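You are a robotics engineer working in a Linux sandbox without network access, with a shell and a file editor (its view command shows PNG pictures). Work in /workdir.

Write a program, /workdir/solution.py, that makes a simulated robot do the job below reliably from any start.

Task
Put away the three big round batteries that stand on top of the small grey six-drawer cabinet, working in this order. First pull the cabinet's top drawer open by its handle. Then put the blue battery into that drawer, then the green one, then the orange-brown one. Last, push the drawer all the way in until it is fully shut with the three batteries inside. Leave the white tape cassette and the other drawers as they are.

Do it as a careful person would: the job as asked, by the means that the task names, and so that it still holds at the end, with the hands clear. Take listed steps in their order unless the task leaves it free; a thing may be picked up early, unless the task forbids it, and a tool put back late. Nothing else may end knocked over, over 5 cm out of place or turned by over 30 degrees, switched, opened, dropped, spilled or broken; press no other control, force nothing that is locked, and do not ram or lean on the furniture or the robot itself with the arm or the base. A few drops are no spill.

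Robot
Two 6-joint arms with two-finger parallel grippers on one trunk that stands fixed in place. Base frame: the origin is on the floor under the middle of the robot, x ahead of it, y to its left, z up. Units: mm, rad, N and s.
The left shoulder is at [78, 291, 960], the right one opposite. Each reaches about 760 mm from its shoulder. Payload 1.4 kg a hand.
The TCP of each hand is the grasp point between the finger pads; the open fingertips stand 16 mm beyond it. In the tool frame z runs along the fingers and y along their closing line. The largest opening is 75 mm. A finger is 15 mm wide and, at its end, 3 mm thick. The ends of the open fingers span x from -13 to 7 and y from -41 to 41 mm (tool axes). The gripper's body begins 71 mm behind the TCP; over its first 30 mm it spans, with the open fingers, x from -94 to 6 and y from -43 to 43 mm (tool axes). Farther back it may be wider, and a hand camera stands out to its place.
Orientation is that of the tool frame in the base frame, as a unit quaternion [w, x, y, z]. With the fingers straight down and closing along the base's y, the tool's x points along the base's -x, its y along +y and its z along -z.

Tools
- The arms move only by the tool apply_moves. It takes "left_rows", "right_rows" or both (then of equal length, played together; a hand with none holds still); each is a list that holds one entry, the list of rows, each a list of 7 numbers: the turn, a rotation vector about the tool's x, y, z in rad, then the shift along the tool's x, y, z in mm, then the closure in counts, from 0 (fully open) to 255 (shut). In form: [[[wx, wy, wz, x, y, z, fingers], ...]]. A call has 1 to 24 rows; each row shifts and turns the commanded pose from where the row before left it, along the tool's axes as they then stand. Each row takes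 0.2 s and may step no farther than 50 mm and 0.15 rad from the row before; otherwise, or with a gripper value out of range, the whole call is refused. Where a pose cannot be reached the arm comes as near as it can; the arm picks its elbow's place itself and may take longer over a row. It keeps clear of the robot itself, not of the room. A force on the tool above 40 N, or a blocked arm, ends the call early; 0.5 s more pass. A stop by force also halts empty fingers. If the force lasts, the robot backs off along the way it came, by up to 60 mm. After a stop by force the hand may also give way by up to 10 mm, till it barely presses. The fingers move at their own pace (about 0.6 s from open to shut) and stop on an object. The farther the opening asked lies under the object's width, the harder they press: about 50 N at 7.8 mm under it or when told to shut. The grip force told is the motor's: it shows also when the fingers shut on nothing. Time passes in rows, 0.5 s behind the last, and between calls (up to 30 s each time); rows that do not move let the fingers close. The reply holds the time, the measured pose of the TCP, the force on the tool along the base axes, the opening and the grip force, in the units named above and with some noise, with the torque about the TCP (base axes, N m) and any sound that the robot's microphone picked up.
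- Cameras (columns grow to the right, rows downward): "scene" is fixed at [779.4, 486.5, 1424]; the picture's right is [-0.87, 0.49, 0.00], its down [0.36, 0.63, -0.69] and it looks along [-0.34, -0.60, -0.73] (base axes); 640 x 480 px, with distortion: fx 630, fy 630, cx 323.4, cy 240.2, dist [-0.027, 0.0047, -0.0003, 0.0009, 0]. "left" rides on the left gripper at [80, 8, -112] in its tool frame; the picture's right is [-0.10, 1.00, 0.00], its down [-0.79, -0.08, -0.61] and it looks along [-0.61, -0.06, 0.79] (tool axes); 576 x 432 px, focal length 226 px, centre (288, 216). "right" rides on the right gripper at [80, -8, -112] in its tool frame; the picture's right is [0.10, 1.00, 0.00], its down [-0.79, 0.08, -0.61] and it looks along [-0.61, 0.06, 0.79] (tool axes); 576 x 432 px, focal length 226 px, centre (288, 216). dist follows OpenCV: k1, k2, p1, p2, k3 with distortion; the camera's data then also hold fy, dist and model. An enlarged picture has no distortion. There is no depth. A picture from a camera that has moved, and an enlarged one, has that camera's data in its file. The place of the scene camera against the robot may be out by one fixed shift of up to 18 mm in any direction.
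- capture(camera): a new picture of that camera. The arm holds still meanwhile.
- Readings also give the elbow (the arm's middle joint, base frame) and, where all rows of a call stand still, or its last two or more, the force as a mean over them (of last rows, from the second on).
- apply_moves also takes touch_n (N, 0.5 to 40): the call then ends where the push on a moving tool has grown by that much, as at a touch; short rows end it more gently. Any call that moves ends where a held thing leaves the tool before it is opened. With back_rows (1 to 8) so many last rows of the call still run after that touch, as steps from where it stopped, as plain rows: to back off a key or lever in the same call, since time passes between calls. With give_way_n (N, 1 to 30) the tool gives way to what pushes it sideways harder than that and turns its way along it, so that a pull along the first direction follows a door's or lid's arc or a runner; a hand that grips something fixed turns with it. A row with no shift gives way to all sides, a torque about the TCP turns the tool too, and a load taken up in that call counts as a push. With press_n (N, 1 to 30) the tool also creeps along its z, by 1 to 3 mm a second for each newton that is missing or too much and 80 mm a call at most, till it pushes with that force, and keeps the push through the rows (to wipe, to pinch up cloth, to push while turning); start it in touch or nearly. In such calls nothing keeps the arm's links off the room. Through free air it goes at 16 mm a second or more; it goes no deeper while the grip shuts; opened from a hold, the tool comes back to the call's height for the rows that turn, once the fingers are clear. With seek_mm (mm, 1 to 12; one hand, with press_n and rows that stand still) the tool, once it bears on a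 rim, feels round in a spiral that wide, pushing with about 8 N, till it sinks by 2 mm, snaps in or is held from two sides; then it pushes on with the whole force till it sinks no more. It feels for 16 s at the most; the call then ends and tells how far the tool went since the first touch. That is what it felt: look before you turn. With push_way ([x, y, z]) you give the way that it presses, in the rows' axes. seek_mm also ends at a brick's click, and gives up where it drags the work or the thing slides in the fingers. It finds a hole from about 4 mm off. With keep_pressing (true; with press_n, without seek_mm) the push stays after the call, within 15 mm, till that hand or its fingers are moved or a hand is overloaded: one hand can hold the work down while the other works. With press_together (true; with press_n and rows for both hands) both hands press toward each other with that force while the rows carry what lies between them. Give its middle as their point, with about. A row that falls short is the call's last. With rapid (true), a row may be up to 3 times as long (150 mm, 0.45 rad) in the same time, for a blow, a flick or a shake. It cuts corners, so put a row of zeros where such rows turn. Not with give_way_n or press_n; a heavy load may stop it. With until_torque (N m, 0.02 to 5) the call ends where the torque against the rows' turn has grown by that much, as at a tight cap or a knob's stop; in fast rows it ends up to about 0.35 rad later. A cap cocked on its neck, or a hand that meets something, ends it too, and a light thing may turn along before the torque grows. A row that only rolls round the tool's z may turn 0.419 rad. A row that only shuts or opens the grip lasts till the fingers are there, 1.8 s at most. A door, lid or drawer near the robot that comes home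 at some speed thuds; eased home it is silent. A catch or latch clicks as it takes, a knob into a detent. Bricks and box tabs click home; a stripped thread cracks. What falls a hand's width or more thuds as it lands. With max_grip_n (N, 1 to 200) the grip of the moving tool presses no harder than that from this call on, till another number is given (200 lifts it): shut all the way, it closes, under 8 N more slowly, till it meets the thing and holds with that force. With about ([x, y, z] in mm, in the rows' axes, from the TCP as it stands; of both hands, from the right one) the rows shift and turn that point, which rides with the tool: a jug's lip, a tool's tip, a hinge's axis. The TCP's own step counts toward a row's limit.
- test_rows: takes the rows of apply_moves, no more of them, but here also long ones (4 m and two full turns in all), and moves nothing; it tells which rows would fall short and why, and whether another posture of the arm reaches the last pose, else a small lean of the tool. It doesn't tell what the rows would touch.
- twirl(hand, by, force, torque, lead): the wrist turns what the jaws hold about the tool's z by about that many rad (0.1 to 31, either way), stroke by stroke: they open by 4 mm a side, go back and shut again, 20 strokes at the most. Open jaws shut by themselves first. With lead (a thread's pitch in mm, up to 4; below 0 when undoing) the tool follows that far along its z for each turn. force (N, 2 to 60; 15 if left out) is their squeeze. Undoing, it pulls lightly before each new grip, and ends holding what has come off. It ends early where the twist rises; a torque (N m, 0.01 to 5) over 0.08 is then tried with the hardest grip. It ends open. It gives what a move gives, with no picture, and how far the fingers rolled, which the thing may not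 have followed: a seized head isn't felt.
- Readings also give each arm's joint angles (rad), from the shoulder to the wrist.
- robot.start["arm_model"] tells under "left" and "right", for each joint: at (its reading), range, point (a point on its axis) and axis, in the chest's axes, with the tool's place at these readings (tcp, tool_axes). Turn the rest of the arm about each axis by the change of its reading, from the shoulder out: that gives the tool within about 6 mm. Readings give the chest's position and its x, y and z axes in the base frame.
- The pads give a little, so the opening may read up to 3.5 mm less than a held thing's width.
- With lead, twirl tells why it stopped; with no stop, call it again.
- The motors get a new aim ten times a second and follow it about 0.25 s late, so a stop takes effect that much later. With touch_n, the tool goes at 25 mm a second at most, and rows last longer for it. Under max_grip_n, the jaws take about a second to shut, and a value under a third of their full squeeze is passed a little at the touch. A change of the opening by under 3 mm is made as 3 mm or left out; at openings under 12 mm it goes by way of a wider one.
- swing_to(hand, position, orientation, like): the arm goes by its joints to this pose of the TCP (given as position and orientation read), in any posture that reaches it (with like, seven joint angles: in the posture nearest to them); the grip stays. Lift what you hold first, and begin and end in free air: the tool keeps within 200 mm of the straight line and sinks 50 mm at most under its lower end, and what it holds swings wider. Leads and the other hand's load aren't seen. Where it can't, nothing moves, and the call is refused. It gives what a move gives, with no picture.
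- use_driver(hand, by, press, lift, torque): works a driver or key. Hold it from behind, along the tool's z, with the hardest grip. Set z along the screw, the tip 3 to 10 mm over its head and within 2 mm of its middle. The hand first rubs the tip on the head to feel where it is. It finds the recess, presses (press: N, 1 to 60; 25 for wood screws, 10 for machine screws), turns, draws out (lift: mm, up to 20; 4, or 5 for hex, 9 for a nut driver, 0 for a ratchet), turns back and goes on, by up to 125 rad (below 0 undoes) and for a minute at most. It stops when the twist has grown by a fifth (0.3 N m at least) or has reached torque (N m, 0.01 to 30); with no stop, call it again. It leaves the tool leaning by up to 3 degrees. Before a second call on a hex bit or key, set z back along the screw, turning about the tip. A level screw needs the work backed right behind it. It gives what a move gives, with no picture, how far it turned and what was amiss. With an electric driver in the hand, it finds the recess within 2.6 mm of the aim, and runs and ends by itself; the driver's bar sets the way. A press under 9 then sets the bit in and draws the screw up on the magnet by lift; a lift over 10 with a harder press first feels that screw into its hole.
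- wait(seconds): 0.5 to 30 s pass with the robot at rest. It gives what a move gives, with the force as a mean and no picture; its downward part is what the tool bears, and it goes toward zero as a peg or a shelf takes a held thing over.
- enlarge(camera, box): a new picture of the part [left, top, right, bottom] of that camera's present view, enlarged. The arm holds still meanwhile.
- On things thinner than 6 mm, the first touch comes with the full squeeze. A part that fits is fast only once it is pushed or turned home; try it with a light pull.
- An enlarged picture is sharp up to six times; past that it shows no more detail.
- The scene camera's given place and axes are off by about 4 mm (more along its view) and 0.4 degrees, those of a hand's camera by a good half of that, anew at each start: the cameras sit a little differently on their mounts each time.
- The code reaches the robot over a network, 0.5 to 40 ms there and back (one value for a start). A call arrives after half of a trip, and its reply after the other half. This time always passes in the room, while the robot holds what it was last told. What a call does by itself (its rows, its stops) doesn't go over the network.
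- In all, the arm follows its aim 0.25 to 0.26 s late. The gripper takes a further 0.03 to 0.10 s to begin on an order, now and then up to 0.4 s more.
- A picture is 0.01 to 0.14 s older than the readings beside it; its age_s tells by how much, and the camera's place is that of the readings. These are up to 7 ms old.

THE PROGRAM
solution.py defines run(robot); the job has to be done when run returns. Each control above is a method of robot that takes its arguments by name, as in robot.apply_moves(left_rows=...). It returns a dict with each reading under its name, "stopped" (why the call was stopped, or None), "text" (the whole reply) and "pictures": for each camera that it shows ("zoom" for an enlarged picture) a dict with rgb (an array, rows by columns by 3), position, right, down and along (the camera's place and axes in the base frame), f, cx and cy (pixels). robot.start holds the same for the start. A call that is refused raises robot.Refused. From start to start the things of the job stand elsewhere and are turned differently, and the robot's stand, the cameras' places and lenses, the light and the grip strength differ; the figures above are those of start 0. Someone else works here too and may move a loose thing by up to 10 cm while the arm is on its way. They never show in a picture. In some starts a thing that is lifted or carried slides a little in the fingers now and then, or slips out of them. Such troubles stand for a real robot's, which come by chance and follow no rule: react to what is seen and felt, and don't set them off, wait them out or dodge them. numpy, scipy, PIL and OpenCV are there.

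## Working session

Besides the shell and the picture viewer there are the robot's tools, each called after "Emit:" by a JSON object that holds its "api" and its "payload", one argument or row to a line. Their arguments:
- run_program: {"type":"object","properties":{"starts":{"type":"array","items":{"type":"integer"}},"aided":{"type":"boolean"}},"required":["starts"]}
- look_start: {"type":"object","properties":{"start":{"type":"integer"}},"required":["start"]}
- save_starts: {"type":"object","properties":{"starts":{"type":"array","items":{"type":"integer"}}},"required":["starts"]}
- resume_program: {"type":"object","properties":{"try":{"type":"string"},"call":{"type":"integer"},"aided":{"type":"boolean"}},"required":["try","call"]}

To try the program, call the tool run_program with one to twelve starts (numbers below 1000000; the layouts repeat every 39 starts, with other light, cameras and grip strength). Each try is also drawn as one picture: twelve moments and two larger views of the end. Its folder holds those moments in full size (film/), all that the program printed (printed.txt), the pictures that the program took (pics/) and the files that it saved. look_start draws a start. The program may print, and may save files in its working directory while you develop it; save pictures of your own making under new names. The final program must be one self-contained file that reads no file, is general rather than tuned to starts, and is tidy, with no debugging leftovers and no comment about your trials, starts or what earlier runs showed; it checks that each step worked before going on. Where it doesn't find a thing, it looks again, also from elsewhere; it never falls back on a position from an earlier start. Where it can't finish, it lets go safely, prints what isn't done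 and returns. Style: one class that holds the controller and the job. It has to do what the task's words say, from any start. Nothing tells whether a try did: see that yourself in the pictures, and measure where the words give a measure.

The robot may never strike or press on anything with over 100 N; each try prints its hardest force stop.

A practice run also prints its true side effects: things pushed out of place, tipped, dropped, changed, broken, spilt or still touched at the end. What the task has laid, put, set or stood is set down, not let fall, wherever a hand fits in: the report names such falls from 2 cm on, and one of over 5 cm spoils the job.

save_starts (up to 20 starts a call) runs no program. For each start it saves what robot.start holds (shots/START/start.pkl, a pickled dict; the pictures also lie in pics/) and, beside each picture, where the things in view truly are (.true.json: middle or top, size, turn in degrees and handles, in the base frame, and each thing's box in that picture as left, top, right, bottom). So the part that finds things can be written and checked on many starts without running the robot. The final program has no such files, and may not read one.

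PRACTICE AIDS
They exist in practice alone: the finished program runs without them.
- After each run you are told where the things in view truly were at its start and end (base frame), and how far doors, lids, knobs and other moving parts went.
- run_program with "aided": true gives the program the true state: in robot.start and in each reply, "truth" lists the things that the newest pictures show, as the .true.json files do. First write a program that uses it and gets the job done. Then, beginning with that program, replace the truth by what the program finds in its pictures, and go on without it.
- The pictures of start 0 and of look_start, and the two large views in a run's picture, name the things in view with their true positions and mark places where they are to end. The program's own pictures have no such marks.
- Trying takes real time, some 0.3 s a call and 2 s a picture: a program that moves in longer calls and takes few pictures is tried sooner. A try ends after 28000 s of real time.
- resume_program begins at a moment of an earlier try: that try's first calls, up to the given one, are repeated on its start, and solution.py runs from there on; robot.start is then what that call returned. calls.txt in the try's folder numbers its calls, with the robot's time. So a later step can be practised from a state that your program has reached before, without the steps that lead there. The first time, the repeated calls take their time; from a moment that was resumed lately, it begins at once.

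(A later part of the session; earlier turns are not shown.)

```bash
cd /workdir; cat src/f_ctl.py
```

```text
class BatteryJob:
    """The robot's controller and the job. Poses are true ones in the cabinet's frame unless said otherwise."""

    # Where the parts of the calibration lie in the state: the cabinet (x, y, heading), the scene
    # camera (shift, turn), and for each arm its joints' offsets and the tool's further shift and turn.
    PARTS = {"cabinet": slice(0, 3), "scene": slice(3, 9), "left": slice(9, 21), "right": slice(21, 33)}
    SIGMAS = np.r_[60, 60, 0.12, [11] * 3, [0.006] * 3, ([0.016] * 3 + [0.036] * 3 + [4] * 3 + [0.008] * 3) * 2]
    DRIFT = {"scene": np.repeat([0.7, 0.0005], 3), "hand": np.repeat([0, 1.2, 0.006], [6, 3, 3])}

    CATCH_RANGE, OPEN_ENOUGH, WIDE_OPEN = 22.0, 120.0, 260.0
    LOOKOUT_REACH = 350.0
    RISES = (22, 40, 60, 82, 105)
    REST_ROWS = 3
    STEADY_MARGIN = 2.3
    LEAST_SLACK = 4.0
    FIRM_BITE = 9.5
    WORTH_CLEARING = 12.0
    LIGHT_GRIP = 7.0
    WRIST_NEAREST = 250.0
    SWEEP_HEIGHT, SWEEP_GAP = 46.0, 12.0

    def __init__(self, robot):
        self.robot, self.reading = robot, robot.start
        self.command, self.opening, self.shoulder, self.limits, self.mount, self.first_twists = ({} for _ in range(6))
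        chest = np.array(robot.start["chest position"])
        for hand in HANDS:
            model = robot.start["arm_model"][hand]
            self.command[hand] = self.read_pose(hand)
            self.opening[hand] = robot.start[hand + "_width"]
            self.shoulder[hand] = chest + [*model["point"][0][:2], model["point"][1][2]]
            self.first_twists[hand] = arm_posture(self.shoulder[hand], self.command[hand])[2]
            ranges = np.delete(model["range"], 2, axis=0)
            ranges[0], ranges[2, 0], ranges[4] = (-2.0, 2.0), -np.inf, ranges[4] - np.pi / 2
            self.limits[hand] = ranges.T
            self.mount[hand] = inverse(self.command[hand]) @ make_view(robot.start["pictures"][hand])["camera"]
        self.scene = make_view(robot.start["pictures"]["scene"])
        self.lens = {"scene": self.scene, **{hand: make_view(robot.start["pictures"][hand]) for hand in HANDS}}
        self.state, self.covariance = np.zeros(len(self.SIGMAS)), np.diag(self.SIGMAS ** 2)
        self.slide, self.cells, self.cassette = 0.0, {}, None
        self.sighted = dict.fromkeys(HANDS, np.zeros(3))
        self.hold, self.grey, self.misses, self.moved, self.stowed = None, {}, [], [], []

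    # -------------------------------------------------------------- readings and their correction

    def read_pose(self, hand):
        """The tool's pose as the motors tell it, in the base frame."""
        w, x, y, z = self.reading[hand + "_orientation"]
        return pose(self.reading[hand + "_position"], Rotation.from_quat([x, y, z, w]).as_matrix())

    def width(self, hand):
        return self.reading[hand + "_width"]

    def cabinet(self, state=None):
        x, y, heading = (self.state if state is None else state)[self.PARTS["cabinet"]]
        return pose([x, y, 0], turn_about(Z, heading))

    def reading_error(self, hand, read, state):
        """The shift and the turn from tool poses as read to the true ones; the shift grows from the first pose on."""
        offsets = state[self.PARTS[hand]]
        twist = arm_posture(self.shoulder[hand], read)[2] @ offsets[:6]
        shift = twist[..., :3] - self.first_twists[hand][:3] @ offsets[:6] + offsets[6:9] + self.sighted[hand]
        return shift, twist[..., 3:] + read[..., :3, :3] @ offsets[9:]

    def true_pose(self, hand, read=None, state=None):
        read = self.read_pose(hand) if read is None else read
        state = self.state if state is None else state
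        return inverse(self.cabinet(state)) @ nudged(read, *self.reading_error(hand, read, state))

    def as_read(self, hand, tools):
        """What the motors would tell with the tool at these poses."""
        read = true = self.cabinet() @ tools
        for _ in range(2):
            shift, rotvec = self.reading_error(hand, read, self.state)
            read = nudged(true, -shift, -rotvec)
        return read

    def stretch_limit(self, hand, tools):
        """How near its full stretch the arm stays steady round these poses (mm): how much farther out
        than they it can go, and the margin that is left there as read."""
        read, true = (FULL_STRETCH - arm_posture(self.shoulder[hand], poses)[1]
                      for poses in (self.as_read(hand, tools), self.cabinet() @ tools))
        least = np.maximum(np.abs(read - true) / 2 + 0.8, self.STEADY_MARGIN)
        left = least * (1 - (read - true) / (2 * least + 1.3)) ** 2
        return true - left, least

    def room(self, hand, tools):
        """How far these poses leave the joints from their ends (rad) and the arm from its reach (mm)."""
        angles = arm_posture(self.shoulder[hand], self.as_read(hand, tools))[0]
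        low, high = self.limits[hand]
        return np.minimum(angles - low, high - angles).min(-1), self.stretch_limit(hand, tools)[0]

    def shoulder_at(self, hand):
        return carry(inverse(self.cabinet()), self.shoulder[hand])

    def heading_to(self, hand, points):
        out = points - self.shoulder_at(hand)
        return np.arctan2(out[..., 1], out[..., 0])

    # -------------------------------------------------------------- moving

    def rows_for(self, hand, path):
        """The rows that take the command through poses as read."""
        closure = round(255 * (1 - self.opening[hand] / FULL_OPENING))
        steps = [inverse(a) @ b for a, b in zip([self.command[hand], *path], path)]
        return [[*rotvec_of(step[:3, :3]).tolist(), *step[:3, 3].tolist(), closure] for step in steps]

    def within_reach(self, hand, read, margin):
        """Poses as read, drawn back on the level as far as it takes to leave that margin from full stretch."""
        for _ in range(4):
            excess = np.maximum(arm_posture(self.shoulder[hand], read)[1] - FULL_STRETCH + margin, 0)
            read = nudged(read, -excess[..., None] * unit((read[..., :3, 3] - self.shoulder[hand]) * [1, 1, 0]))
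        return read

    def eased(self, hand, path):
        """A path with its rows halved wherever a stretched arm's elbow would turn so fast that the hand sways."""
        for _ in range(5):
            bend = arm_posture(self.shoulder[hand], np.array(path))[0][:, 2] - FOREARM_BEND
            for i in np.flatnonzero(np.abs(np.diff(np.log(bend + 0.2))) > 0.1)[::-1]:
                path.insert(i + 1, halfway(path[i], path[i + 1]))
        return path

    def leading(self, hand, corners, step):
        """Commands that run ahead of a path by as much as the joints' friction will hold the tool back."""
        path = np.array([self.read_pose(hand), *along_path([self.read_pose(hand), *corners], step)])
        angles, _, twists = arm_posture(self.shoulder[hand], path)
        lead = (twists[1:] @ (FRICTION_LAG * np.tanh(np.diff(angles, axis=0) / 0.004))[..., None])[..., 0]
        return nudged(path[1:], lead[:, :3], lead[:, 3:])

    def play(self, hand, corners, step=48.0, margin=STEADY_MARGIN, **options):
        """Take the command through poses as read and let the arm come to rest. Returns why it ended early, if so."""
        corners = self.within_reach(hand, np.array(corners), margin) if len(corners) else [self.command[hand]]
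        path = along_path([self.command[hand], *corners], step, 0.145)
        path = self.eased(hand, [self.command[hand], *path])[1:] + [path[-1]] * self.REST_ROWS
        for first in range(0, len(path), 24):
            part = path[first:first + 24]
            self.reading = self.robot.apply_moves(**{hand + "_rows": [self.rows_for(hand, part)]}, **options)
            short = [text for key, text in self.reading.items() if "out of reach" in key]
            if self.reading["stopped"] or short:
                trouble = self.reading["stopped"] or short[0]
                self.command[hand] = self.read_pose(hand)
                if not self.reading["stopped"]:
                    self.hold_here(hand)
                return trouble
            self.command[hand] = part[-1]
        return None

    def hold_here(self, hand):
        """Set the command to the pose as read; where a row has fallen short, it isn't known."""
        with contextlib.suppress(self.robot.Refused):
            self.reading = self.robot.swing_to(
                hand=hand, position=list(self.reading[hand + "_position"]),
                orientation=list(self.reading[hand + "_orientation"]), like=list(self.reading[hand + "_joint angles"]))

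    def move(self, hand, corners, step=38.0):
        trouble = self.play(hand, self.leading(hand, self.as_read(hand, np.array(corners)), step))
        if trouble:
            raise InterruptedError(f"the {hand} arm was stopped: {trouble}")

    def shift(self, hand, by, step=20.0, margin=STEADY_MARGIN):
        """Shift the command, so that what it already makes up for stays made up for."""
        return self.play(hand, [nudged(self.command[hand], self.cabinet()[:3, :3] @ by)], step, margin)

    def swing(self, hand, joint, aside, rise, margin):
        """Move the TCP to the left and up by the first joint and one more, leaving the elbow at rest."""
        path, count = [self.command[hand]], int(np.hypot(aside, rise) // 4) + 1
        for _ in range(count):
            twists = arm_posture(self.shoulder[hand], path[-1])[2][:, [0, joint]]
            angles = np.linalg.solve([unit(twists[:3, 0]) @ twists[:3], twists[2]], [aside / count, rise / count])
            path.append(nudged(path[-1], *np.split(twists @ angles, 2)))
        self.play(hand, path[1:], margin=margin)

    def take_up_play(self, hand, margin):
        """Raise the shoulder's command till the arm just follows; else the hand would dip as the elbow bends."""
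        height = self.read_pose(hand)[2, 3]
        for _ in range(12):
            self.swing(hand, SHOULDER, 0, 3.9, margin)
            if self.read_pose(hand)[2, 3] > height + 1.5:
                break

    def settle(self, hand, target, tolerance=1.5, tries=4):
        """Make up for the joints' friction until the tool is at the target."""
        goal = self.as_read(hand, target)
        for _ in range(tries):
            miss = difference(goal, self.read_pose(hand))
            command = nudged(self.command[hand], miss[:3], 0.5 * miss[3:])
            if np.linalg.norm(miss[:3]) < tolerance or np.linalg.norm(command[:3, 3] - goal[:3, 3]) > 22:
                break
            self.play(hand, [command])
        return np.linalg.norm(difference(goal, self.read_pose(hand))[:3])

    def grip(self, hand, opening, force=200.0):
        """Open or shut the fingers and wait for them."""
        self.opening[hand] = opening
        self.play(hand, [], max_grip_n=force)
        return self.width(hand)

    def first_short_row(self, hand, corners):
        """The index of the first of these poses that the robot says it cannot get to, else their number."""
        reply = self.robot.test_rows(**{hand + "_rows": [self.rows_for(hand, self.as_read(hand, np.array(corners)))]})
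        short = [text for key, text in reply.items() if "fall short" in key and "row" in str(text)]
        return int(re.search(r"\d+", short[0]).group()) - 1 if short else len(corners)

    def can_pass(self, hand, corners):
        return self.first_short_row(hand, corners) == len(corners)

    # -------------------------------------------------------------- seeing

    def camera_of(self, view, state=None):
        state = self.state if state is None else state
        if view["name"] == "scene":
            offsets = state[self.PARTS["scene"]]
            return inverse(self.cabinet(state)) @ nudged(view["camera"], offsets[:3], offsets[3:])
        mount = self.mount[view["name"]]
        return self.true_pose(view["name"], view["camera"] @ inverse(mount), state) @ mount

    def picture(self, name, around=None, size=None):
        """A new picture, enlarged to about `size` mm around a point of the cabinet's frame if one is given."""
        box = None
        if around is not None:
            lens = self.lens[name]
            camera = self.camera_of(lens) if name == "scene" else self.true_pose(name) @ self.mount[name]
            frame = np.array(lens["free"].shape[::-1])
            part = size * lens["f"] / np.linalg.norm(around - camera[:3, 3]) / frame[0]
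            half = np.clip(part, 0.2, 1) * frame / 2
            middle = np.clip(project(lens, camera, around), half, frame - half)
            if part < 0.9 and np.isfinite(middle).all():
                box = [int(v) for v in (*(middle - half), *(middle + half))]
        reply = self.robot.enlarge(camera=name, box=box) if box else self.robot.capture(camera=name)
        view = make_view(reply["pictures"]["zoom" if box else name], name)
        if name != "scene":
            hide_gripper(view, self.mount[name], self.width(name))
        return view

    def calibrate(self, view, start=None):
        """Correct the state by where the cabinet's edges lie in a picture. Returns their support, 0 if too weak."""
        name, part = view["name"], self.PARTS[view["name"]]
        self.sighted[name], covariance = np.zeros(3), self.covariance.copy()
        covariance[part, part] += np.diag(self.DRIFT["scene" if name == "scene" else "hand"] ** 2)
        expected = self.camera_of(view)
        slopes = np.zeros((6, len(self.state)))
        for i in np.r_[self.PARTS["cabinet"], part]:
            probe = 0.01 * self.SIGMAS[i]
            slopes[:, i] = difference(self.camera_of(view, self.state + probe * np.eye(len(self.state))[i]),
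                                      expected) / probe
        spread = slopes @ covariance @ slopes.T
        if start is None:
            camera, support, share, information = track_camera(view, expected, self.slide, spread)
        else:
            pieces = edge_pieces(start[:3, 3], self.slide)
            camera, support, share, information = refine_camera(view, start, pieces, expected, np.linalg.inv(spread))
        if support < 15 or share < 0.5:
            return 0.0
        gain = covariance @ slopes.T @ np.linalg.inv(spread)
        for _ in range(2):
            self.state = self.state + gain @ difference(camera, self.camera_of(view))
        self.covariance = covariance + gain @ (np.linalg.inv(information) - spread) @ gain.T
        return support

    def look(self, name, around=None, size=None):
        view = self.picture(name, around, size)
        view["support"] = self.calibrate(view)
        return view

    def look_round(self):
        """Pictures of the cabinet's top and the drawer by all cameras."""
        middle = np.array([(DEPTH - self.slide) / 2, 0, TOP])
        return [self.look(name, middle, 650 + self.slide) for name in ("scene", *HANDS)]

    def hide_others(self, view, camera, name, blobs, within=np.inf):
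        """The picture with the other batteries not free round the blobs of this one, since they may hide a part."""
        covered = np.zeros(view["free"].shape, np.uint8)
        ring = (CELL_RADIUS + 3) * np.c_[DIRECTIONS, np.zeros(len(DIRECTIONS))]
        rims = np.concatenate([ring + z * Z for z in np.linspace(-BAND_MIDDLE, CELL_LENGTH - BAND_MIDDLE + 3, 8)])
        for other, cell in self.cells.items():
            pixels = project(view, camera, carry(cell, rims))
            pixels = pixels[np.isfinite(pixels).all(1)]
            if other != name and len(pixels) > 2 and np.linalg.norm((cell - camera)[:3, 3]) < within:
                cv2.fillConvexPoly(covered, cv2.convexHull(pixels.astype(np.int32)), 1)
        for blob in blobs:
            cv2.fillConvexPoly(covered, blob.astype(np.int32), 0)
        return dict(view, free=view["free"] & (covered == 0))

    def best_cell(self, name, views):
        """The battery at rest that best explains all the pictures, or None."""
        seen = []
        for view in views:
            camera = self.camera_of(view)
            blobs = colour_blobs(view, COLOURS[name], grey_of(view, camera))
            seen.append((self.hide_others(view, camera, name, blobs), camera, blobs))
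        best, most = None, 0.6
        for view, camera, blobs in seen:
            for cell in cell_guesses(view, camera, blobs, self.slide):
                sightings = [(v, c, max((overlap(v, c, blob, cell, self.slide) for blob in b), default=0))
                             for v, c, b in seen]
                score = sum(match for _, _, match in sightings)
                known = np.zeros(3) if self.is_news(name, cell, 20) else self.cells[name][:3, 2]
                score *= (1.0 if is_standing(cell) else 0.93) * (1.0 if known.any() else 0.95)
                if score > most:
                    best, most = cell if is_standing(cell) else white_end_back(cell, sightings, known), score
        return best

    def is_news(self, name, cell, distance):
        """Whether a battery wasn't known to be within that distance of there."""
        return name not in self.cells or np.linalg.norm((cell - self.cells[name])[:3, 3]) > distance

    def note_things(self, views):
        """Note where the batteries and the cassette are. Returns the names of the batteries seen."""
        at_rest = [name for name in COLOURS if not (self.hold and self.hold.name == name)]
        for _ in range(2):
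            found = {name: cell for name in at_rest if (cell := self.best_cell(name, views)) is not None}
            changed = any(self.is_news(name, cell, 5) for name, cell in found.items())
            self.cells.update(found)
            if not changed:
                break
        labels = []
        for view in views:
            camera = self.camera_of(view)
            for blob in colour_blobs(view, CASSETTE_LABEL, grey_of(view, camera)):
                spot, area = blob_spot(view, camera, blob, TOP + CASSETTE_HEIGHT)
                if 500 < area < 5000 and over(TOP, spot, 0, 0):
                    labels.append((cv2.contourArea(blob.astype(np.float32)), spot))
        if labels:
            self.cassette = max(labels, key=lambda label: label[0])[1]
        return set(found)

    def measure_slide(self, views):
        """How far the pictures show the drawer drawn out, by the dark gap behind its front; None if there is none."""
        cameras = [self.camera_of(view) for view in views]
        slides = np.arange(PANEL + 8, 330)
        steps = [np.mean([step_across(v, c, PANEL - slide) for v, c in zip(views, cameras)]) for slide in slides]
        return float(slides[np.argmax(steps)]) if max(steps) > 0.4 else None
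```

```bash
cd /workdir; cat src/g_plan.py
```

```text
    # -------------------------------------------------------------- planning

    def cylinders(self, *without):
        """The loose things, as `clearance` takes them."""
        things = [(cell, CELL_RADIUS, -BAND_MIDDLE - (0 if is_standing(cell) else 1),
                   CELL_LENGTH - BAND_MIDDLE + (1 if is_standing(cell) else 14))
                  for name, cell in self.cells.items() if name not in without]
        if self.cassette is not None:
            things.append((pose(self.cassette, np.eye(3)), CASSETTE_RADIUS, -CASSETTE_HEIGHT, 0))
        return things

    def boxes(self):
        """The cabinet, the drawer and its handle."""
        handle = [(-self.slide - HANDLE_OUT - BAR / 2, -62, HANDLE_Z - 9), (-self.slide, 62, HANDLE_Z + 9)]
        return np.concatenate([cabinet_boxes(self.slide), [handle]])

    def route(self, hand, start, goal, balls, name):
        """Corners of a way up, across and down for a held battery: the lowest one that is clear and within reach,
        if possible with the cabinet's top or the drawer under it all along."""
        level, ways = max(start[2, 3], goal[2, 3]), []
        across = unit(np.cross(Z, goal[:3, 3] - start[:3, 3]))
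        for rise, aside in itertools.product(self.RISES, (0, 50, -50, 100, -100)):
            a, b = (nudged(end, (level + rise - end[2, 3]) * Z) for end in (start, goal))
            corners = [a, nudged(halfway(a, b), aside * across), b]
            path = along_path([a, *corners], 12)
            overhang = np.max(np.abs(path[:, 1, 3]) - np.where(path[:, 0, 3] < 10, INNER_Y - 22, HALF_WIDTH - 10))
            ways.append((rise + 0.1 * abs(aside) + max(overhang, 0), corners, path))
        for _, corners, path in sorted(ways, key=lambda way: way[0]):
            joints, stretch = self.room(hand, path)
            if (joints.min() > 0.03 and stretch.min() > 1
                    and clearance(path, balls, self.boxes(), self.cylinders(name)).min() > self.RISES[0] - 6):
                return [*corners, goal]
        return None

    def grasp_choices(self, hand, cell):
        """Tool poses that would take a battery, with how well the fingers get round it (mm past its widest part)."""
        headings = self.heading_to(hand, cell[:3, 3]) + np.radians([-4, 4, *np.arange(-70, 71, 10)])
        if is_standing(cell):
            kinds = [(tilt, 16, 15) for tilt in (10, 18, 25, 32, 38, 44, 49, 54, 59)]
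            kinds += [(tilt, 10, 12) for tilt in (54, 59, 63)]
            headings, tilts, bites, depths = np.array([(heading, *kind) for heading in headings for kind in kinds]).T
            spots, past = cell[:3, 3] + (CELL_LENGTH - BAND_MIDDLE - depths[:, None]) * Z, bites
        else:
            headings = np.r_[headings, np.arctan2(cell[1, 2], cell[0, 2]) + np.arange(4) * np.pi / 2]
            headings, tilts, nearer = grid(headings, (-20, -5, 10, 20, 30, 38, 44, 49, 54, 57, 62, 68), (0, 12, 24)).T
            along = turn_about(Z, headings)[..., 0] @ cell[:3, 2]
            spots = carry(cell, CELL_MIDDLE - (nearer * along)[:, None] * Z)
            past = np.interp(np.abs(tilts), [0, 40], [9, 5]) - 0.4 * nearer * (np.abs(along) < 0.5)
            bites = 16 - 0.25 * nearer
        axes = aim(headings, np.radians(tilts))
        tools = pose(spots - (FINGER_END - past[:, None]) * axes[..., 2], axes)
        keep = self.room(hand, tools)[1] > self.LEAST_SLACK
        return tools[keep], bites[keep]

    def end_choices(self, hand, cell):
        """The same for a hold on its very top, which leaves most of it standing out beyond the fingers."""
        headings, tilts = grid(np.arange(-40, 41, 10), (10, 18, 25, 29, 32, 35, 38, 44, 49, 54, 59)).T
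        axes = aim(self.heading_to(hand, cell[:3, 3]) + np.radians(headings), np.radians(tilts))
        back = np.interp(tilts, [35, 60], [14, 6])[:, None]
        tools = pose(carry(cell, (CELL_LENGTH - BAND_MIDDLE - 13.5) * Z) - back * axes[..., 2], axes)
        keep = (self.room(hand, tools)[1] > self.LEAST_SLACK) & is_standing(cell)
        return tools[keep], np.full(keep.sum(), FINGER_END)

    def at_limit(self, hand, tools, directions):
        """Tool poses shifted along directions to the end of the arm's reach, and by how much."""
        total = 0
        for _ in range(4):
            spare = self.stretch_limit(hand, tools)[0]
            tools, total = nudged(tools, spare[..., None] * directions), total + spare
        return tools, total

    def stretched_choices(self, hand, cell):
        """The same for the arm at the end of its reach: the farther the battery, the flatter and higher the fingers."""
        headings = self.heading_to(hand, cell[:3, 3]) + np.radians(np.arange(-15, 16, 3))
        kinds = (49, 25), (54, 24), (57, 22), (60, 19), (63, 15), (66, 11), (69, 7), (71, 4), (73, 0), (75, 2), (77, 2)
        headings, tilts, depths = np.array([(heading, *kind) for heading in headings for kind in kinds]).T
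        axes = aim(headings, np.radians(tilts))
        ends = cell[:3, 3] + (TOP + CELL_LENGTH - depths[:, None] - cell[2, 3]) * Z
        tools, bites = self.at_limit(hand, pose(ends - FINGER_END * axes[..., 2], axes), unit(axes[..., 2] * [1, 1, 0]))
        keep = (bites > -12) & (bites < 18) & is_standing(cell)
        return tools[keep], np.minimum(bites, np.where(depths < 7, self.FIRM_BITE - 0.5, np.inf))[keep]

    def hand_balls(self, hand):
        """Balls for the wide open gripper and what it holds."""
        load = [cell_balls(self.hold.cell)] if self.hold else []
        return np.concatenate([gripper_balls(hand, FULL_OPENING), *load])

    def hover_over(self, hand, grasps):
        """Poses behind and above grasps, with all of the gripper higher than the batteries."""
        balls = self.hand_balls(hand)
        lowest = (grasps[..., 2:3, :3] @ balls[:, :3].T - balls[:, 3]).min(-1) + grasps[..., 2:3, 3]
        rise = np.maximum(TOP + CELL_LENGTH + 18 - lowest, 50)
        return nudged(grasps, rise * Z - 25 * grasps[..., :3, 2] * [1, 1, 0])

    def grasp_plans(self, hand, name, by_end=False):
        """The feasible ways for a hand to take a battery, as (merit, tool pose, tilt, bite, opening)."""
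        cell, plans = self.cells[name], []
        kinds = [self.end_choices] if by_end else [self.grasp_choices, self.stretched_choices]
        tools, bites = map(np.concatenate, zip(*(choices(hand, cell) for choices in kinds)))
        if not len(tools):
            return plans
        tilts = np.round(np.degrees(np.arccos(-tools[:, 2, 2])))
        widths = np.array([width_across(tool, cell) for tool in tools])
        joints, stretch = self.room(hand, tools)
        hovers = self.hover_over(hand, tools)
        joints = np.minimum(joints, self.room(hand, hovers)[0])
        way = tools + np.array([0, 0.25, 0.5, 0.75])[:, None, None, None] * (hovers - tools)
        sight = np.c_[np.linspace(self.mount[hand][:3, 3], np.zeros(3), 8)[:6], np.zeros(6)]
        worth = 0.6 * np.clip(clearance(tools, sight, [], self.cylinders(name)), -15, 18)
        for missed in self.misses:
            if missed.hand == hand and np.linalg.norm((missed.tool - cell)[:3, 3]) < 50:
                worth -= 8 * (0.4 + (((tools - missed.tool)[:, :3, :3] ** 2).sum((1, 2)) < 0.06))
        for opening in (FULL_OPENING, 58.0):
            balls = gripper_balls(hand, opening)
            beside = clearance(way, balls, [], self.cylinders(name)).min(0)
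            gaps = np.minimum(beside, clearance(tools, balls, self.boxes(), []) + 3)
            leeway = np.where(stretch < self.LEAST_SLACK, np.minimum(beside - 10, 10 + gaps / 3), gaps)
            merits = (worth + 1.5 * np.minimum(leeway, 16)
                      + 25 * np.minimum(joints, 0.25) - 0.12 * np.abs(tilts - 20)
                      + np.interp(stretch, [1, self.LEAST_SLACK, 20], [0, 6, 12])
                      + np.interp(bites, [-30, 7, 10, 15], [-130, 26, 32, 38])
                      + np.interp(tools[:, 2, 3] - cell[2, 3], [12, 24], [0, -11]) + 0.15 * opening - 0.3 * widths)
            plans += [(merits[i], tools[i], tilts[i], bites[i], opening)
                      for i in np.flatnonzero((gaps > 4) & (joints > 0.06) & (opening > widths + 12))]
        return sorted(plans, key=lambda plan: -plan[0])

    def place_plans(self, hand, name, tool, held, level):
        """Where a battery, sitting as `held` in `tool`, can be set down on the drawer's floor or
        the cabinet's top, as (merit, tool pose, battery pose), best first."""
        cell = tool @ held
        standing = is_standing(cell)
        height = level + rest_height(standing)
        if level == FLOOR:
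            spots = grid(np.arange(-28, PANEL - self.slide + 25, -14), np.arange(-70, 71, 14), [height])
        else:
            spots = grid(np.arange(32, 260, 20), np.arange(-100, 101, 20), [height])
        if not len(spots):
            return []
        axes = pointed(cell[:3, :3], unit(cell[:3, 2] * (Z if standing else X + Y)))
        closing = (axes @ held[:3, :3].T)[:, 1]
        turns = (self.heading_to(hand, spots)[:, None] + np.radians(np.arange(-50, 51, 10))
                 - np.arctan2(-closing[0], closing[1]))
        cells = pose(spots[:, None], turn_about(Z, turns) @ axes).reshape(-1, 4, 4)
        tools = cells @ inverse(held)
        joints, stretch = self.room(hand, tools)
        wrists = carry(self.cabinet(), tools[:, :3, 3] - tools[:, :3, :3] @ TCP_FROM_WRIST)
        keep = (joints > 0.1) & (stretch > 6) & (wrists[:, 0] > self.WRIST_NEAREST)
        if not keep.any():
            return []
        cells, tools, joints, stretch = cells[keep], tools[keep], joints[keep], stretch[keep]
        things, balls = self.cylinders(name), gripper_balls(hand, self.release_opening(held))
        gaps = clearance(tools, balls, [], things)
        for rise, allowance in ((0, 0), (25, -6), (50, -6)) if level == FLOOR else ((0, 12),):
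            gaps = np.minimum(gaps, clearance(nudged(tools, rise * Z), balls, self.boxes(), []) + allowance)
        outline = cell_balls(np.eye(4))
        beside = clearance(cells, outline, [], things)
        gaps = np.minimum(gaps, beside)
        merits = 1.5 * np.minimum(gaps, 18) + 0.2 * np.minimum(stretch, 25) + 25 * np.minimum(joints, 0.3)
        spots = cells[:, :3, 3]
        if level == FLOOR:
            walls = clearance(nudged(cells, 40 * Z), outline, self.boxes(), [])
            gaps = np.minimum(gaps, walls)
            merits += 0.5 * np.minimum(walls, 24) + 0.03 * np.abs(spots[:, 1]) + 0.015 * spots[:, 0]
        else:
            nearest = np.min([np.linalg.norm((spots - self.shoulder_at(h))[:, :2], axis=1) for h in HANDS], axis=0)
            lanes = [(nudged(other, by * unit((self.shoulder_at(h) - other[:3, 3]) * [1, 1, 0])), *shape)
                     for other, *shape in things if not in_drawer(other) and other[2, 3] > TOP + CASSETTE_HEIGHT
                     for h in HANDS for by in (60, 120)]
            merits += 0.3 * np.minimum(beside, 70) + 0.3 * np.minimum(clearance(cells, outline, [], lanes), 50)
            merits -= 0.15 * nearest
        return [(merits[i], tools[i], cells[i]) for i in np.argsort(-merits)[:40] if gaps[i] > 7]

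    def plan_pick(self, name, hands=HANDS):
        """The best way to take a battery, or None."""
        cell, plans = self.cells[name], []
        for hand in hands:
            tried = set()
            for merit, tool, tilt, bite, opening in self.grasp_plans(hand, name):
                held = as_held(tool, cell)
                kind = tilt, round(held_width(held))
                if kind in tried or len(tried) == 5:
                    continue
                tried.add(kind)
                places = bite >= self.FIRM_BITE and self.place_plans(hand, name, tool, held, FLOOR)
                plans.append(SimpleNamespace(name=name, hand=hand, tool=tool, bite=bite, opening=opening, far=None,
                                             merit=merit + (places[0][0] if places else 20)))
        return best_of(plans)

    def spare_reach(self, spots):
        """How far the better arm's fingertips get past the middle of batteries that stand at these spots (mm)."""
        ends = spots * [1, 1, 0] + (TOP + CELL_LENGTH - 4) * Z
        axes = {hand: aim(self.heading_to(hand, spots), np.radians(71)) for hand in HANDS}
        return np.max([self.stretch_limit(hand, pose(ends - FINGER_END * a[..., 2], a))[0]
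                       for hand, a in axes.items()], axis=0)

    def is_too_far(self, name):
        """Whether a battery stands beyond the fingers' reach, or so near its end that they keep missing it."""
        cell, misses = self.cells[name], sum(missed.name == name for missed in self.misses)
        return is_standing(cell) and not in_drawer(cell) and self.spare_reach(cell[:3, 3]) < (0 if misses < 3 else 12)

    def plan_sweep(self, hand, name, borrowed, held):
        """How the side of a borrowed battery, sitting as `held` in the hand, best pushes a far one along and
        inward while the stretched arm swings about its shoulder; None if that brings it no nearer."""
        spot, shoulder = self.cells[name][:3, 3], self.shoulder_at(hand)
        out = (spot - shoulder) * [1, 1, 0]
        headings, tilts, rolls, sides = grid(np.arange(-24, 25, 3), (65, 70, 75), np.arange(-105, 106, 15), (-1, 1)).T
        axes = aim(self.heading_to(hand, spot) + np.radians(headings), np.radians(tilts))
        axes = axes @ turn_about(Z, np.radians(rolls))
        ahead = -axes @ held[:3, 2]
        normals = sides[:, None] * unit(np.cross(Z, ahead))
        beside = spot * [1, 1, 0] + (TOP + self.SWEEP_HEIGHT) * Z - 2 * CELL_RADIUS * normals
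        tools, past = self.at_limit(hand, pose(beside - axes @ carry(held, -BAND_MIDDLE * Z), axes), ahead)
        past, inward = past * np.hypot(*ahead.T[:2]), -normals @ unit(out)
        keep = (past > 2) & (past < 24) & (inward > 0) & (inward < 0.5) & (self.room(hand, tools)[0] > 0.1)
        if not keep.any():
            return None
        tools, past, inward, sides = tools[keep], past[keep], inward[keep], sides[keep]
        lengths = np.arange(-self.SWEEP_GAP, 125, self.SWEEP_GAP)[:, None]
        swings = turn_about(Z, lengths * sides / np.linalg.norm(out))
        ways = pose(shoulder - swings @ shoulder, swings) @ tools
        drawn = np.minimum(lengths * inward / 2, 32 - past)
        spots = spot - out + (swings @ unit(out)) * (np.linalg.norm(out) - drawn)[..., None]
        things, grip = self.cylinders(name, borrowed), gripper_balls(hand, 2 * CELL_RADIUS)
        gaps = np.minimum.reduce([clearance(ways, np.concatenate([grip, cell_balls(held)]), self.boxes(), things),
                                  clearance(pose(spots, np.eye(3)), cell_balls(np.eye(4)), [], things) - 8,
                                  np.where(over(TOP, spots, 0, -45), np.inf, 0)])
        gaps, gains = np.minimum.accumulate(gaps), self.spare_reach(spots) - self.spare_reach(spot)
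        merits = (np.minimum(gains + self.spare_reach(spot), 18) + 1.2 * np.minimum(past, 14)
                  + 0.6 * np.minimum(gaps, 16) - 0.08 * lengths)
        merits[(gaps < 6) | (gains < 8)] = -np.inf
        step, i = np.unravel_index(np.argmax(merits), merits.shape)
        plan = SimpleNamespace(name=name, hand=hand, tool=ways[0, i], opening=0, merit=merits[step, i],
                               length=sides[i] * (lengths[step, 0] + self.SWEEP_GAP), past=past[i], inward=inward[i], gain=gains[step, i], gap=gaps[step, i])
        return plan if np.isfinite(plan.merit) else None

    def plan_borrow(self, far, name, hands=HANDS):
        """The best way to take a battery by its very end so as to sweep a far one nearer with it, or None."""
        cell, plans = self.cells[name], []
        for hand in hands:
            best = {plan[2]: plan for plan in self.grasp_plans(hand, name, by_end=True)[::-1]}
            for merit, tool, _, bite, opening in (best[tilt] for tilt in sorted(best)[:3]):
                if sweep := self.plan_sweep(hand, far, name, as_held(tool, cell)):
                    plans.append(SimpleNamespace(name=name, hand=hand, tool=tool, bite=bite, opening=opening, far=far,
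                                                 past=sweep.past, merit=sweep.merit + 0.3 * merit))
        return best_of(plans)

    def plan_fetch(self, far):
        """A plan to borrow a battery for sweeping a far one nearer, or first to move one that may then serve.
        Only where none is left on the top, the last one that went into the drawer is taken out again."""
        others = [name for name in self.cells if name not in (far, *self.stowed)]
        plan = best_of(self.plan_borrow(far, name) for name in others or self.stowed[-1:])
        if plan and plan.past > 9:
            return plan
        unmoved = [name for name in others if name not in self.moved and not self.is_too_far(name)]
        return best_of(map(self.plan_pick, unmoved)) or plan

    def ease_of_taking(self, name, without=None):
        """The merit of the best grasp of a battery, if need be with another one out of the way."""
        cells = self.cells
        self.cells = {other: cell for other, cell in cells.items() if other != without}
        merit = max((plan[0] for hand in HANDS for plan in self.grasp_plans(hand, name)), default=-200)
        self.cells = cells
        return merit

    def next_pick(self, name):
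        """What to take next, and the levels that it may go to: this battery, or first one that helps
        to bring a far one within reach, or an easier one that is too much in its way."""
        for far in filter(self.is_too_far, self.cells if len(self.moved) < 6 else ()):
            if plan := self.plan_fetch(far):
                return plan, (TOP,)
        wanted = self.ease_of_taking(name) + max(self.WORTH_CLEARING - 7 * len(self.misses), 4)
        in_the_way = [other for other, cell in self.cells.items() if other not in (name, *self.moved)
                      and not in_drawer(cell) and self.ease_of_taking(name, other) > wanted]
        plan = best_of(map(self.plan_pick, [name, *in_the_way]))
        if plan is None:
            raise InterruptedError(f"the {name} battery cannot be reached")
        return plan, (FLOOR, TOP) if plan.name == name else (TOP,)

    def release_opening(self, held):
        return min(held_width(held) + 21, FULL_OPENING)

    def handle_pose(self, slide, roll, lean):
        """The grip on the handle: one finger behind the bar, leaning away from the cabinet while that is near."""
        tilt = np.radians(np.interp(slide, [0, 20, 130], [35, 35, 10]))
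        axes = aim(0, tilt) @ turn_about(Z, roll) @ turn_about(Y, lean)
        return pose([-slide - HANDLE_OUT, 0, HANDLE_Z] - 2 * axes[:, 2], axes)

    def handle_approach(self, grip):
        """From well above the handle to just before the fingers are round it."""
        if grip[0, 3] > -120:
            before = nudged(grip, -45 * unit(grip[:3, 2] - 0.3 * Z))
            offsets = (-10, 130), (-5, 20)
        else:
            before = nudged(grip, -50 * unit(grip[:3, 2] * [0.4, 1, 1]))
            offsets = (80, 130), (2, 12)
        return [*(nudged(before, [x, 0, TOP + z - before[2, 3]]) for x, z in offsets), before]

    def plan_handle(self, slides):
        """The hand and the grip that can take the drawer farthest through these slides and get away from it,
        as (hand, roll, lean, how many of the slides), or None."""
        ranked = []
        for hand, roll, lean in itertools.product(HANDS, np.radians([-90, 90]), np.radians([0, -12, 12, -24, 24])):
            grips = [self.handle_pose(slide, roll, lean) for slide in slides]
            ways = np.array([[*self.handle_approach(grip), grip] for grip in grips])
            joints, stretch = (room.min(1) for room in self.room(hand, ways))
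            fine = np.cumprod((joints > 0.12) & (stretch > 8)).sum()
            if fine > 1:
                merit = min(joints[:fine].min(), 0.3) + min(stretch[:fine].min(), 30) / 100 - 0.3 * abs(lean)
                ranked.append((merit, hand, roll, lean, ways[:fine]))
        best, most = None, 1
        for _, hand, roll, lean, ways in sorted(ranked, key=lambda plan: -plan[0]):
            count = len(ways)
            if count > most:
                count = self.first_short_row(hand, [*ways[0, :3], *ways[:, 3]]) - 3
            while count > most and not self.can_pass(hand, along_path(ways[count - 1], 25)):
                count -= 1
            if count > most:
                best, most = (hand, roll, lean, count), count
        return best
```

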